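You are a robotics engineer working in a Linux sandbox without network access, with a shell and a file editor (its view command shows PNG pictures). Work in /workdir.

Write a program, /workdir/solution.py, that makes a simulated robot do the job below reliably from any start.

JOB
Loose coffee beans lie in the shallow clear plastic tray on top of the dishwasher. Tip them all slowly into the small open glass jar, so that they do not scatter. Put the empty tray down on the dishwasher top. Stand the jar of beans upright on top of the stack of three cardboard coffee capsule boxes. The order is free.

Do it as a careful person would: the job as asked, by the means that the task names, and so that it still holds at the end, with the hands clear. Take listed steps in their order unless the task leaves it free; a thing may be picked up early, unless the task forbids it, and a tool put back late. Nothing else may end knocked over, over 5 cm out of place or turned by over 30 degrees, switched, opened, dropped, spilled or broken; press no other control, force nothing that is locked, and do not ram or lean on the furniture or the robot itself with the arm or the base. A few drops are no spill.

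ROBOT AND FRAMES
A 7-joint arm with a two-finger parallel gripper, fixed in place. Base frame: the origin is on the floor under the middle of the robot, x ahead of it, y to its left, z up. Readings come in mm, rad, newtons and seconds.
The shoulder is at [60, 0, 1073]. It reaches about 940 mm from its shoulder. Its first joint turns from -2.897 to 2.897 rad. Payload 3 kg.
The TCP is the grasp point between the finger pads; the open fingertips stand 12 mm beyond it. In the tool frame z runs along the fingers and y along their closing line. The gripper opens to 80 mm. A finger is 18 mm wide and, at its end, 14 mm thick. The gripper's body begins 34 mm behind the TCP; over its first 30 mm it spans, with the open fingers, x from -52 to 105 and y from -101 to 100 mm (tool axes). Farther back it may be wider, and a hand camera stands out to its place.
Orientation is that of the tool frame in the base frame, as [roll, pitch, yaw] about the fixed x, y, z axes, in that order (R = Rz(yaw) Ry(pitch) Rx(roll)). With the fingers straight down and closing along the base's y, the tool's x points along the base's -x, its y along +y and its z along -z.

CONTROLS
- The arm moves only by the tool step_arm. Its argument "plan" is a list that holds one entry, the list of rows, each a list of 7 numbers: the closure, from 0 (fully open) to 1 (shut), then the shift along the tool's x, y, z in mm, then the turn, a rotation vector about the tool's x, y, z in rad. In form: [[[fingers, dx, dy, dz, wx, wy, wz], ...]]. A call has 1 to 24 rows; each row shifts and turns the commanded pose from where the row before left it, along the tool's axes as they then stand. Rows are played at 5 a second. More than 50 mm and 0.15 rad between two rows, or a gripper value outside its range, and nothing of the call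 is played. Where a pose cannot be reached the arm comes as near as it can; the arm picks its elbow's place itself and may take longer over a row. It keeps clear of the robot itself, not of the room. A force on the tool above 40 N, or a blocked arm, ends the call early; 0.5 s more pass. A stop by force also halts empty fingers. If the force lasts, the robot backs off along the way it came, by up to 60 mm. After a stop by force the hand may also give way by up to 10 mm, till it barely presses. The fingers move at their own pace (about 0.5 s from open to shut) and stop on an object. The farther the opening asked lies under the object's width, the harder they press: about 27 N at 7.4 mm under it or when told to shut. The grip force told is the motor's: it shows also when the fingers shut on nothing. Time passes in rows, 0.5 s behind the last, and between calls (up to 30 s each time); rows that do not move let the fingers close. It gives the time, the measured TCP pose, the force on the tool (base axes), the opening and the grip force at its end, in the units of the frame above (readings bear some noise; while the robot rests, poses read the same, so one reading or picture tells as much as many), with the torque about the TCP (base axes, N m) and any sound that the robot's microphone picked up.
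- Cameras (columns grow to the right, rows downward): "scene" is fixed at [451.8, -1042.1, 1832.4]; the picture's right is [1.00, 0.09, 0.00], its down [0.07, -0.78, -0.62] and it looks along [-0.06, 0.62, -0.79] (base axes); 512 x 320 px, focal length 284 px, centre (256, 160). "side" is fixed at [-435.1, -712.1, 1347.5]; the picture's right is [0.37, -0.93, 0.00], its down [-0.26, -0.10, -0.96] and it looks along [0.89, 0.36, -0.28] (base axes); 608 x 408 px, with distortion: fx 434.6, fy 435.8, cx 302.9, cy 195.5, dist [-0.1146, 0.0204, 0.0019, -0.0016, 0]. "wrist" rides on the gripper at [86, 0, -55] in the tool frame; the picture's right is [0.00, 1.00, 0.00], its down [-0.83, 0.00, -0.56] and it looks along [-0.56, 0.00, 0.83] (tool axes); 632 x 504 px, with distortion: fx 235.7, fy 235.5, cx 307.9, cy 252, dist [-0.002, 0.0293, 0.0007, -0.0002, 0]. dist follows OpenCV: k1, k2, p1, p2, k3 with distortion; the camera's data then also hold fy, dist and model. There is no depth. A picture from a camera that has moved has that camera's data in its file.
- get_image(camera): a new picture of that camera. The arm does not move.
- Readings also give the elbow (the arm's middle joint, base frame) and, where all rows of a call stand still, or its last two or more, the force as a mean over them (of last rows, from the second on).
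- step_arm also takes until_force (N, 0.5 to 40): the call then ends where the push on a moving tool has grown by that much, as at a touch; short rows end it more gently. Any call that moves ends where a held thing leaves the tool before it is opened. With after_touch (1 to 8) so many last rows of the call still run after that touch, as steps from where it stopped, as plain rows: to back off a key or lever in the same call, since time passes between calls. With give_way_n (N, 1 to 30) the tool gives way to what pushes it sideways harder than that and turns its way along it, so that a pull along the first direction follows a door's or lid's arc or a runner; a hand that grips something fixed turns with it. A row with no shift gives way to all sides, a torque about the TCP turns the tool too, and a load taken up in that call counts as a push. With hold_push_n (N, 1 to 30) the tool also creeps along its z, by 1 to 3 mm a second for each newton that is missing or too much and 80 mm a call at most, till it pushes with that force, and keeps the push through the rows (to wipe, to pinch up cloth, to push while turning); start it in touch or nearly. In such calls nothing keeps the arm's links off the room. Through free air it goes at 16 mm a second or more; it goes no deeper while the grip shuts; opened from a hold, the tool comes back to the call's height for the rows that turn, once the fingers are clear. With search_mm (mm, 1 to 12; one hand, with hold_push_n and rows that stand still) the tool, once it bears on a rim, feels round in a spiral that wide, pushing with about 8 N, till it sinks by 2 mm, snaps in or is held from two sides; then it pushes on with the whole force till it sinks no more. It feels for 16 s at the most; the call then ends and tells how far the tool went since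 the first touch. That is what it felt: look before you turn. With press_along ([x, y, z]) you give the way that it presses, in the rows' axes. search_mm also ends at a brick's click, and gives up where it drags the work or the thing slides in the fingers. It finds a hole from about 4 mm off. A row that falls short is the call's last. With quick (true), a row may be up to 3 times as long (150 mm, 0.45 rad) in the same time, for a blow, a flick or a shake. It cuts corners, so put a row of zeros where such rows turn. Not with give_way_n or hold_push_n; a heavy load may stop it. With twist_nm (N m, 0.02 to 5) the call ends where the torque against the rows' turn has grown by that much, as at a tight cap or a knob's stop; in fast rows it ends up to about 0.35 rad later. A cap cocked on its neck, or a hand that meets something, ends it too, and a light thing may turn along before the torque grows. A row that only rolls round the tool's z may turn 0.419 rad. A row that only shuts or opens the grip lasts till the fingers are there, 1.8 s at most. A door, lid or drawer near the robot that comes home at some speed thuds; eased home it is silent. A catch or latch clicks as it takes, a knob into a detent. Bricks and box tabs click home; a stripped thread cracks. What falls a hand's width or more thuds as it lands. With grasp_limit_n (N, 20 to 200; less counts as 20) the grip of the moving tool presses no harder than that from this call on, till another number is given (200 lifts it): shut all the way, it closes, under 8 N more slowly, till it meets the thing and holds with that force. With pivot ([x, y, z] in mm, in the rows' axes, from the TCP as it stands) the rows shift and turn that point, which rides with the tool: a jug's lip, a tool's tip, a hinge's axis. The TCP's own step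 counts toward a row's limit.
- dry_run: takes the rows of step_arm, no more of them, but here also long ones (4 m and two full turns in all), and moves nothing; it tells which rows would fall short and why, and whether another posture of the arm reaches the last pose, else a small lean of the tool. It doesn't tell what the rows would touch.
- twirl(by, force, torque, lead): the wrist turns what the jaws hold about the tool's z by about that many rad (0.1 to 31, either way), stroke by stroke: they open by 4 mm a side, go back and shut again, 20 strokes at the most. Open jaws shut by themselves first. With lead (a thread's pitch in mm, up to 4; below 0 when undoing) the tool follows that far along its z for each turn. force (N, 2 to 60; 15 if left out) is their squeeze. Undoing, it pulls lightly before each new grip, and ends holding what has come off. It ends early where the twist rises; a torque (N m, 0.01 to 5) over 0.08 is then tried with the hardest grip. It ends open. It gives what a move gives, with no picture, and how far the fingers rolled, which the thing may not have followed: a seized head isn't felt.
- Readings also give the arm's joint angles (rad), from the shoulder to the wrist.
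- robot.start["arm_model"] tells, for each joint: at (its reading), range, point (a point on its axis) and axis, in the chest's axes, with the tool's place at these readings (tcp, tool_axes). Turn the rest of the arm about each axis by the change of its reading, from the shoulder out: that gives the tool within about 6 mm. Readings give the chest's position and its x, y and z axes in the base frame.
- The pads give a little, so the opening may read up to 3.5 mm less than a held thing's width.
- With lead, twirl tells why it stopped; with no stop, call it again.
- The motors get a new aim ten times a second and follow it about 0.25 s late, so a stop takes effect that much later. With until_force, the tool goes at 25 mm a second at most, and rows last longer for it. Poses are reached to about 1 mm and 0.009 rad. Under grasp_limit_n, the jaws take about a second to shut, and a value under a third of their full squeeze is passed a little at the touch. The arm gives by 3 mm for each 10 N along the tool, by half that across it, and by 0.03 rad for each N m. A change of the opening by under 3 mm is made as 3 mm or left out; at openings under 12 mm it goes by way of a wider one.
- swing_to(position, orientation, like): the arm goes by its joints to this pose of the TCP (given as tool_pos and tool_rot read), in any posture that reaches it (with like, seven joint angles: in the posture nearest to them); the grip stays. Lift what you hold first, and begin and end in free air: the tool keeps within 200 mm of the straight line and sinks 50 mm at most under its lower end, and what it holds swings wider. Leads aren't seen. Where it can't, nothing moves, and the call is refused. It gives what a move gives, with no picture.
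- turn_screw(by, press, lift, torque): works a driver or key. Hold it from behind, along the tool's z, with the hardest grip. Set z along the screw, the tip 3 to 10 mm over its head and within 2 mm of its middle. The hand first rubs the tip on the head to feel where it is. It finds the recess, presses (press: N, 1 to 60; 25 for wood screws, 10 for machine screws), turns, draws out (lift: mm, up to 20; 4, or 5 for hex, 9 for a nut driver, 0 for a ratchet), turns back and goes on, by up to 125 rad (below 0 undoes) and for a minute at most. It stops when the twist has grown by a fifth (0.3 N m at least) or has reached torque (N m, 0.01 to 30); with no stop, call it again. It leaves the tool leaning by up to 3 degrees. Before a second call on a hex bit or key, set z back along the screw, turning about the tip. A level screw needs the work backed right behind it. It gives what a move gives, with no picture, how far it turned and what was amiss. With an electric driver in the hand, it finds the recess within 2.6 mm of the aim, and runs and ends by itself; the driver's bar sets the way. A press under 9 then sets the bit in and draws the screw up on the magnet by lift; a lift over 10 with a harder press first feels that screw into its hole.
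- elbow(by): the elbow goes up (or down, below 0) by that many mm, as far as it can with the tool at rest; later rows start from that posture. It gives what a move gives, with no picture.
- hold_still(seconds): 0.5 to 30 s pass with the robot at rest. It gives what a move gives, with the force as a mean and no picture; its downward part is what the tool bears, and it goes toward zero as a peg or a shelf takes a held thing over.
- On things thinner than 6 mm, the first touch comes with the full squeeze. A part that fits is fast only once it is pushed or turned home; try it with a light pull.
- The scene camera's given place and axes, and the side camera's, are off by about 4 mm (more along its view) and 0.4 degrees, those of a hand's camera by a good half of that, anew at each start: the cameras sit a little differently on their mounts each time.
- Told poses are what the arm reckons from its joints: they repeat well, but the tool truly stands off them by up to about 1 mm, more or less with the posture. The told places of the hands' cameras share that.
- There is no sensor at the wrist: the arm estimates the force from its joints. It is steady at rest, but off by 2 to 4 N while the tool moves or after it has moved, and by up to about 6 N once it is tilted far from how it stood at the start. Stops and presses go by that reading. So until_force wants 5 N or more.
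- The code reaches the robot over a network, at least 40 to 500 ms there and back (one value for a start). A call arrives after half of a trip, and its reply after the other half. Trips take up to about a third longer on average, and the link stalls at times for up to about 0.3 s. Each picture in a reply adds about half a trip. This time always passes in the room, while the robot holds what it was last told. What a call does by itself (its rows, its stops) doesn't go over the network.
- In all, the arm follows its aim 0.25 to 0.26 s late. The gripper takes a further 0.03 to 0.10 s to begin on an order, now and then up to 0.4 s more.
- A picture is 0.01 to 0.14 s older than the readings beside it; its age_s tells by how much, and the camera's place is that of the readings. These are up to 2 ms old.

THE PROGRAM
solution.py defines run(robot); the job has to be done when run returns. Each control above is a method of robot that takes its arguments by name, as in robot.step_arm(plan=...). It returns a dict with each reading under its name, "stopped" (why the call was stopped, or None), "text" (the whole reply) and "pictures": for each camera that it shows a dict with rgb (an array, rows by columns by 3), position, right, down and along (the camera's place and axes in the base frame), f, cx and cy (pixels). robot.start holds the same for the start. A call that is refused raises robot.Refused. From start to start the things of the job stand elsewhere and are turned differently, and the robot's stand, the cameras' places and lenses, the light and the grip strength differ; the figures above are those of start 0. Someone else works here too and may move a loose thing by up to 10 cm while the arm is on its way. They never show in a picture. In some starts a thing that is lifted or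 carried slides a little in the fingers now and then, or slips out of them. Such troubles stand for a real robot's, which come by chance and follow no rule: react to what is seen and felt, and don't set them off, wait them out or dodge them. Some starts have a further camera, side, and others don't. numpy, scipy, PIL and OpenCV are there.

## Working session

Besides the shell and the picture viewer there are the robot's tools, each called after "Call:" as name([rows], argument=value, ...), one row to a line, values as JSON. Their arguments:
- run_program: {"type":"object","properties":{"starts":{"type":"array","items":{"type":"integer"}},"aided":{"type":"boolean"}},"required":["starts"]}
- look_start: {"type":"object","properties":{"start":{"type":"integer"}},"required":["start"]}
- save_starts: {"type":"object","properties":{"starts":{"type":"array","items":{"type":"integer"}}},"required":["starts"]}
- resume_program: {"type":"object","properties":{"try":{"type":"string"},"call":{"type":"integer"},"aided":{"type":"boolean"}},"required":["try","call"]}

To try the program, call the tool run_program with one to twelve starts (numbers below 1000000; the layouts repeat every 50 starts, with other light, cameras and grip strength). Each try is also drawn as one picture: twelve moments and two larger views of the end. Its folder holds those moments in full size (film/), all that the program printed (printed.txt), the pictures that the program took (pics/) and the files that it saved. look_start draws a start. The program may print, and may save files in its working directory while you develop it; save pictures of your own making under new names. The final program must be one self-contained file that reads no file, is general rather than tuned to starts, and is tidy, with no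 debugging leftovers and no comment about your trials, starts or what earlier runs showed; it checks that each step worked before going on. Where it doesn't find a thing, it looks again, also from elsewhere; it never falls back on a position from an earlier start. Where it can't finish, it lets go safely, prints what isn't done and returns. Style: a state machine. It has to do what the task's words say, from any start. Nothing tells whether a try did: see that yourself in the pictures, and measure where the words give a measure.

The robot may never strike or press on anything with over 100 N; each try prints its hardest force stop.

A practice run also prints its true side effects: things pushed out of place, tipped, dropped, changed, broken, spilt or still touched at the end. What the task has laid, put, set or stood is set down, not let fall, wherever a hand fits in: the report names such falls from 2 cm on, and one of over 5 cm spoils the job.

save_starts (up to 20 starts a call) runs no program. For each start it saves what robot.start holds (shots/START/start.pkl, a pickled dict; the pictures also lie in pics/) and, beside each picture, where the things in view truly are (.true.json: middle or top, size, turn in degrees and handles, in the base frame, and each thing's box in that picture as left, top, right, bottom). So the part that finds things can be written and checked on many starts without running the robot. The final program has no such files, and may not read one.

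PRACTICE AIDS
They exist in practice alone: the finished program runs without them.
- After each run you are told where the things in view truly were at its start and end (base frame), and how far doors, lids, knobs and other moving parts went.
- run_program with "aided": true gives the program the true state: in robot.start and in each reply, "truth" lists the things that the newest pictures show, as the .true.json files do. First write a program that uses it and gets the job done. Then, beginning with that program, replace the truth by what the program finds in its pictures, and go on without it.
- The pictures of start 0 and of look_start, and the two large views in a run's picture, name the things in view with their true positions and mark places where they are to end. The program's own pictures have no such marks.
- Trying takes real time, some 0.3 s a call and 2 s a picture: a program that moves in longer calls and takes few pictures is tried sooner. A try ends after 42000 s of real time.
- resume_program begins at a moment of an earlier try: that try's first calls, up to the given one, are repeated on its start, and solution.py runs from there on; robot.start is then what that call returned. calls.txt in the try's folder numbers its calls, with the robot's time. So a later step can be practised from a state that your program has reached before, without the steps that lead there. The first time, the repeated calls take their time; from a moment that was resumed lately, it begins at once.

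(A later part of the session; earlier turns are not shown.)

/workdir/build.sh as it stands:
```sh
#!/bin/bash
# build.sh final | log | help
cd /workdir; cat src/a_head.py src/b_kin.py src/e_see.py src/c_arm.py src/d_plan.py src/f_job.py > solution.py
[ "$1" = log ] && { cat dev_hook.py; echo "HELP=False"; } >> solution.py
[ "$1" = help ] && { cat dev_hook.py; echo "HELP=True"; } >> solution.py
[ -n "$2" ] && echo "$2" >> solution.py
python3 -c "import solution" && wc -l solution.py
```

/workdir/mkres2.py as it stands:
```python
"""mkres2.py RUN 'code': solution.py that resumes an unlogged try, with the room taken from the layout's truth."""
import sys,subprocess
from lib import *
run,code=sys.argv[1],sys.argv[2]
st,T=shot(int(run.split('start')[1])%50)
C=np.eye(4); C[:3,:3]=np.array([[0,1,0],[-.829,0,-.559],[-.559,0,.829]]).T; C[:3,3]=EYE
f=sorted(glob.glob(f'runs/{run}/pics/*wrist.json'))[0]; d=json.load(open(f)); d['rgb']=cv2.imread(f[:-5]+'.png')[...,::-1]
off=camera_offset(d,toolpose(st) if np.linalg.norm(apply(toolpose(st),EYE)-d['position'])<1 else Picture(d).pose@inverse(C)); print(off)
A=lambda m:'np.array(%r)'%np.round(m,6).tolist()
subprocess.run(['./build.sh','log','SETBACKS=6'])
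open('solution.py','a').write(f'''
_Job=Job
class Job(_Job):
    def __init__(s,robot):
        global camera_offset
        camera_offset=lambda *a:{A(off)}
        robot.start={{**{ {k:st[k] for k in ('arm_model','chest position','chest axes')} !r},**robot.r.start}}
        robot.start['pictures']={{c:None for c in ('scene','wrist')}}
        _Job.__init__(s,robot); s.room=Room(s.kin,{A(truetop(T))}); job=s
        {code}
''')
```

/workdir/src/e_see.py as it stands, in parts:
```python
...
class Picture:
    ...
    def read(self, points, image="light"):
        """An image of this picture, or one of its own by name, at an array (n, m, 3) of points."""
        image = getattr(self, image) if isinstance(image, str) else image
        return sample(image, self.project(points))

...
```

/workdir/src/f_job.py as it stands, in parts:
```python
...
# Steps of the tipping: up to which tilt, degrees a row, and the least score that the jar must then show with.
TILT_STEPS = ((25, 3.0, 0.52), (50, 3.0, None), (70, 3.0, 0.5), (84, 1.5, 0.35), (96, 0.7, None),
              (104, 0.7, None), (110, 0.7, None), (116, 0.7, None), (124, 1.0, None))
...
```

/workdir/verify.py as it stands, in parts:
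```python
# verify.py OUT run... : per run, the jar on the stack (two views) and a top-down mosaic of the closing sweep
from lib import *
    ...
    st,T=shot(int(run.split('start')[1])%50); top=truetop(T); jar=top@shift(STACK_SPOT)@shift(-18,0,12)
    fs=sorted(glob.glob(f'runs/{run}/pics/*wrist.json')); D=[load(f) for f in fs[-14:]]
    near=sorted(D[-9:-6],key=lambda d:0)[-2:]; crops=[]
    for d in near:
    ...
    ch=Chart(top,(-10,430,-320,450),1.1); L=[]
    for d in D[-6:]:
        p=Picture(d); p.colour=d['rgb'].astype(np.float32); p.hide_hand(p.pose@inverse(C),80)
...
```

```bash
cd /workdir && sed -i 's/TILT_STEPS = ((25, 3.0, 0.52), (50, 3.0, None), (70, 3.0, 0.5), (84, 1.5, 0.35), /TILT_STEPS = ((25, 3.0, 0.45), (50, 3.0, None), (70, 3.0, 0.42), (84, 1.5, 0.3), /' src/f_job.py && grep -n -A1 "^TILT_STEPS" src/f_job.py && python3 - <<'E'
s=open('verify.py').read()
s=s.replace("near=sorted(D[-9:-6],key=lambda d:0)[-2:]; crops=[]","near=[d for d in D if d['position'][2]>1200 and np.linalg.norm(np.array(d['position'][:2])-jar[:2,3])<190][-2:]; near=(near*2)[:2]; crops=[]")
s=s.replace("for d in D[-6:]:","for d in [d for d in D if abs(d['position'][2]-1110)<8 or abs(d['position'][2]-1180)<8 or d is D[-1]][-7:]:")
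s=s.replace("fs[-14:]","fs[-12:]")
open('verify.py','w').write(s)
E
python3 mkres2.py 031_start306 "job.hints={JAR:flat(670,-317,0,1117),TRAY:flat(292,-710,-149*DEG)}; job.has_beans={JAR:True,TRAY:False}; job.pours=1; job.jar_raised=job.stack_seen=True"
```

```text
34:TILT_STEPS = ((25, 3.0, 0.45), (50, 3.0, None), (70, 3.0, 0.42), (84, 1.5, 0.3), (96, 0.7, None),
35-              (104, 0.7, None), (110, 0.7, None), (116, 0.7, None), (124, 1.0, None))
1596 solution.py
[-0.45 -0.65 -4.1 ]
```

Call:
resume_program(try="031_start306", call=110)

```text
start 306: the program ran to its end; ended at 347 s after 97 calls; force stops 0; side effects: none; picture: runs/036_start306/film.png
truly, at the start (base frame, mm): food box middle [271.0, -671.0, 880.0], turned -125.0 degrees; yoghurt jar middle [195.0, -532.0, 885.0], turned -97.0 degrees; dishwasher top top [285.0, -540.0, 850.0], turned -90.0 degrees; sealed box of medium roast capsules middle [688.0, -317.0, 1072.0], turned -90.0 degrees; capsule lid middle [500.0, -542.0, 1099.0], turned to -0.0 degrees (shut 0.0, open 85.0)
truly, at the end (base frame, mm): food box middle [269.0, -362.0, 880.0], turned -120.0 degrees; yoghurt jar middle [670.0, -317.0, 1152.0], turned -97.0 degrees; dishwasher top top [285.0, -540.0, 850.0], turned -90.0 degrees; sealed box of medium roast capsules middle [688.0, -317.0, 1072.0], turned -90.0 degrees; kettle switch middle [452.0, -657.0, 888.0], turned to 0.0 degrees (shut 0.0, open 14.0); capsule lid middle [500.0, -542.0, 1099.0], turned to -0.0 degrees (shut 0.0, open 85.0); kettle lid middle [523.0, -736.0, 1074.0], turned to -0.0 degrees (shut 0.0, open 82.0); glass kettle middle [501.0, -711.0, 973.0], turned 132.0 degrees; coffee machine middle [569.0, -551.0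, 973.0], turned -97.0 degrees; kettle base middle [525.0, -738.0, 861.0], turned 132.0 degrees; coffee machine lungo button middle [607.0, -587.0, 1098.0], slid to -0.0 (shut 0.0, open 3.0); coffee machine espresso button middle [611.0, -556.0, 1098.0], slid to -0.0 (shut 0.0, open 3.0); coffee machine power button middle [615.0, -525.0, 1098.0], slid to -0.0 (shut 0.0, open 3.0); dishwasher programme dial middle [156.0, -318.0, 790.0], turned to 0.0 degrees (shut 0.0, open 120.0); water tank lid middle [684.0, -565.0, 1093.0], turned -90.0 degrees; coffee machine water tank middle [684.0, -565.0, 977.0], turned -90.0 degrees
truly, parts that move: capsule lid turns from 0 (shut) to 85 (open) degrees: -0 at the start, -0 to -0 on the way, -0 at the end; coffee machine power button slides from 0 (shut) to 3 (open) mm: -0 at the start, -0 to -0 on the way, -0 at the end; coffee machine espresso button slides from 0 (shut) to 3 (open) mm: -0 at the start, -0 to -0 on the way, -0 at the end; coffee machine lungo button slides from 0 (shut) to 3 (open) mm: -0 at the start, -0 to -0 on the way, -0 at the end; kettle switch turns from 0 (shut) to 14 (open) degrees: 0 at the start, 0 to 0 on the way, 0 at the end; kettle lid turns from 0 (shut) to 82 (open) degrees: -0 at the start, -0 to -0 on the way, -0 at the end; dishwasher programme dial turns from 0 (shut) to 120 (open) degrees: 0 at the start, 0 to 0 on the way, 0 at the end; dishwasher door turns from 0 (shut) to 88 (open) degrees: 0 at the start, 0 to 0 on the way, 0 at the end
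```

```bash
cd /workdir && ./build.sh final && awk 'length>120' solution.py; cp solution.py v/final_C.py; cat runs/036_start306/printed.txt | tail -20; python3 verify.py v/ver3.png 036_start306 034_start311
```

```text
1541 solution.py
```

View /workdir/v/ver3.png

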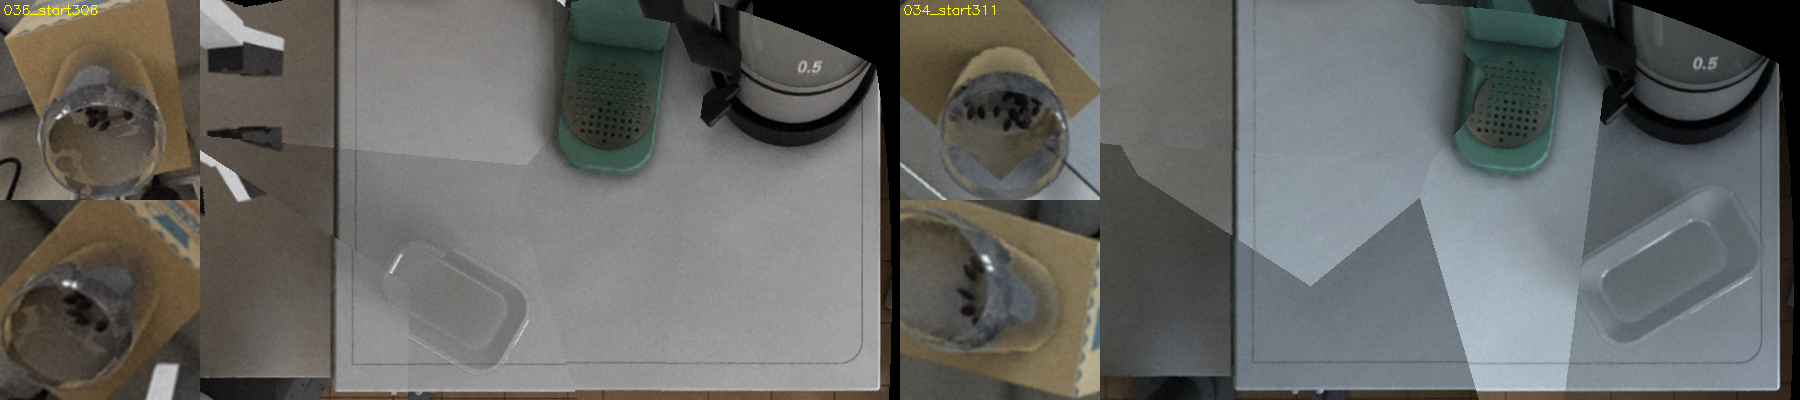

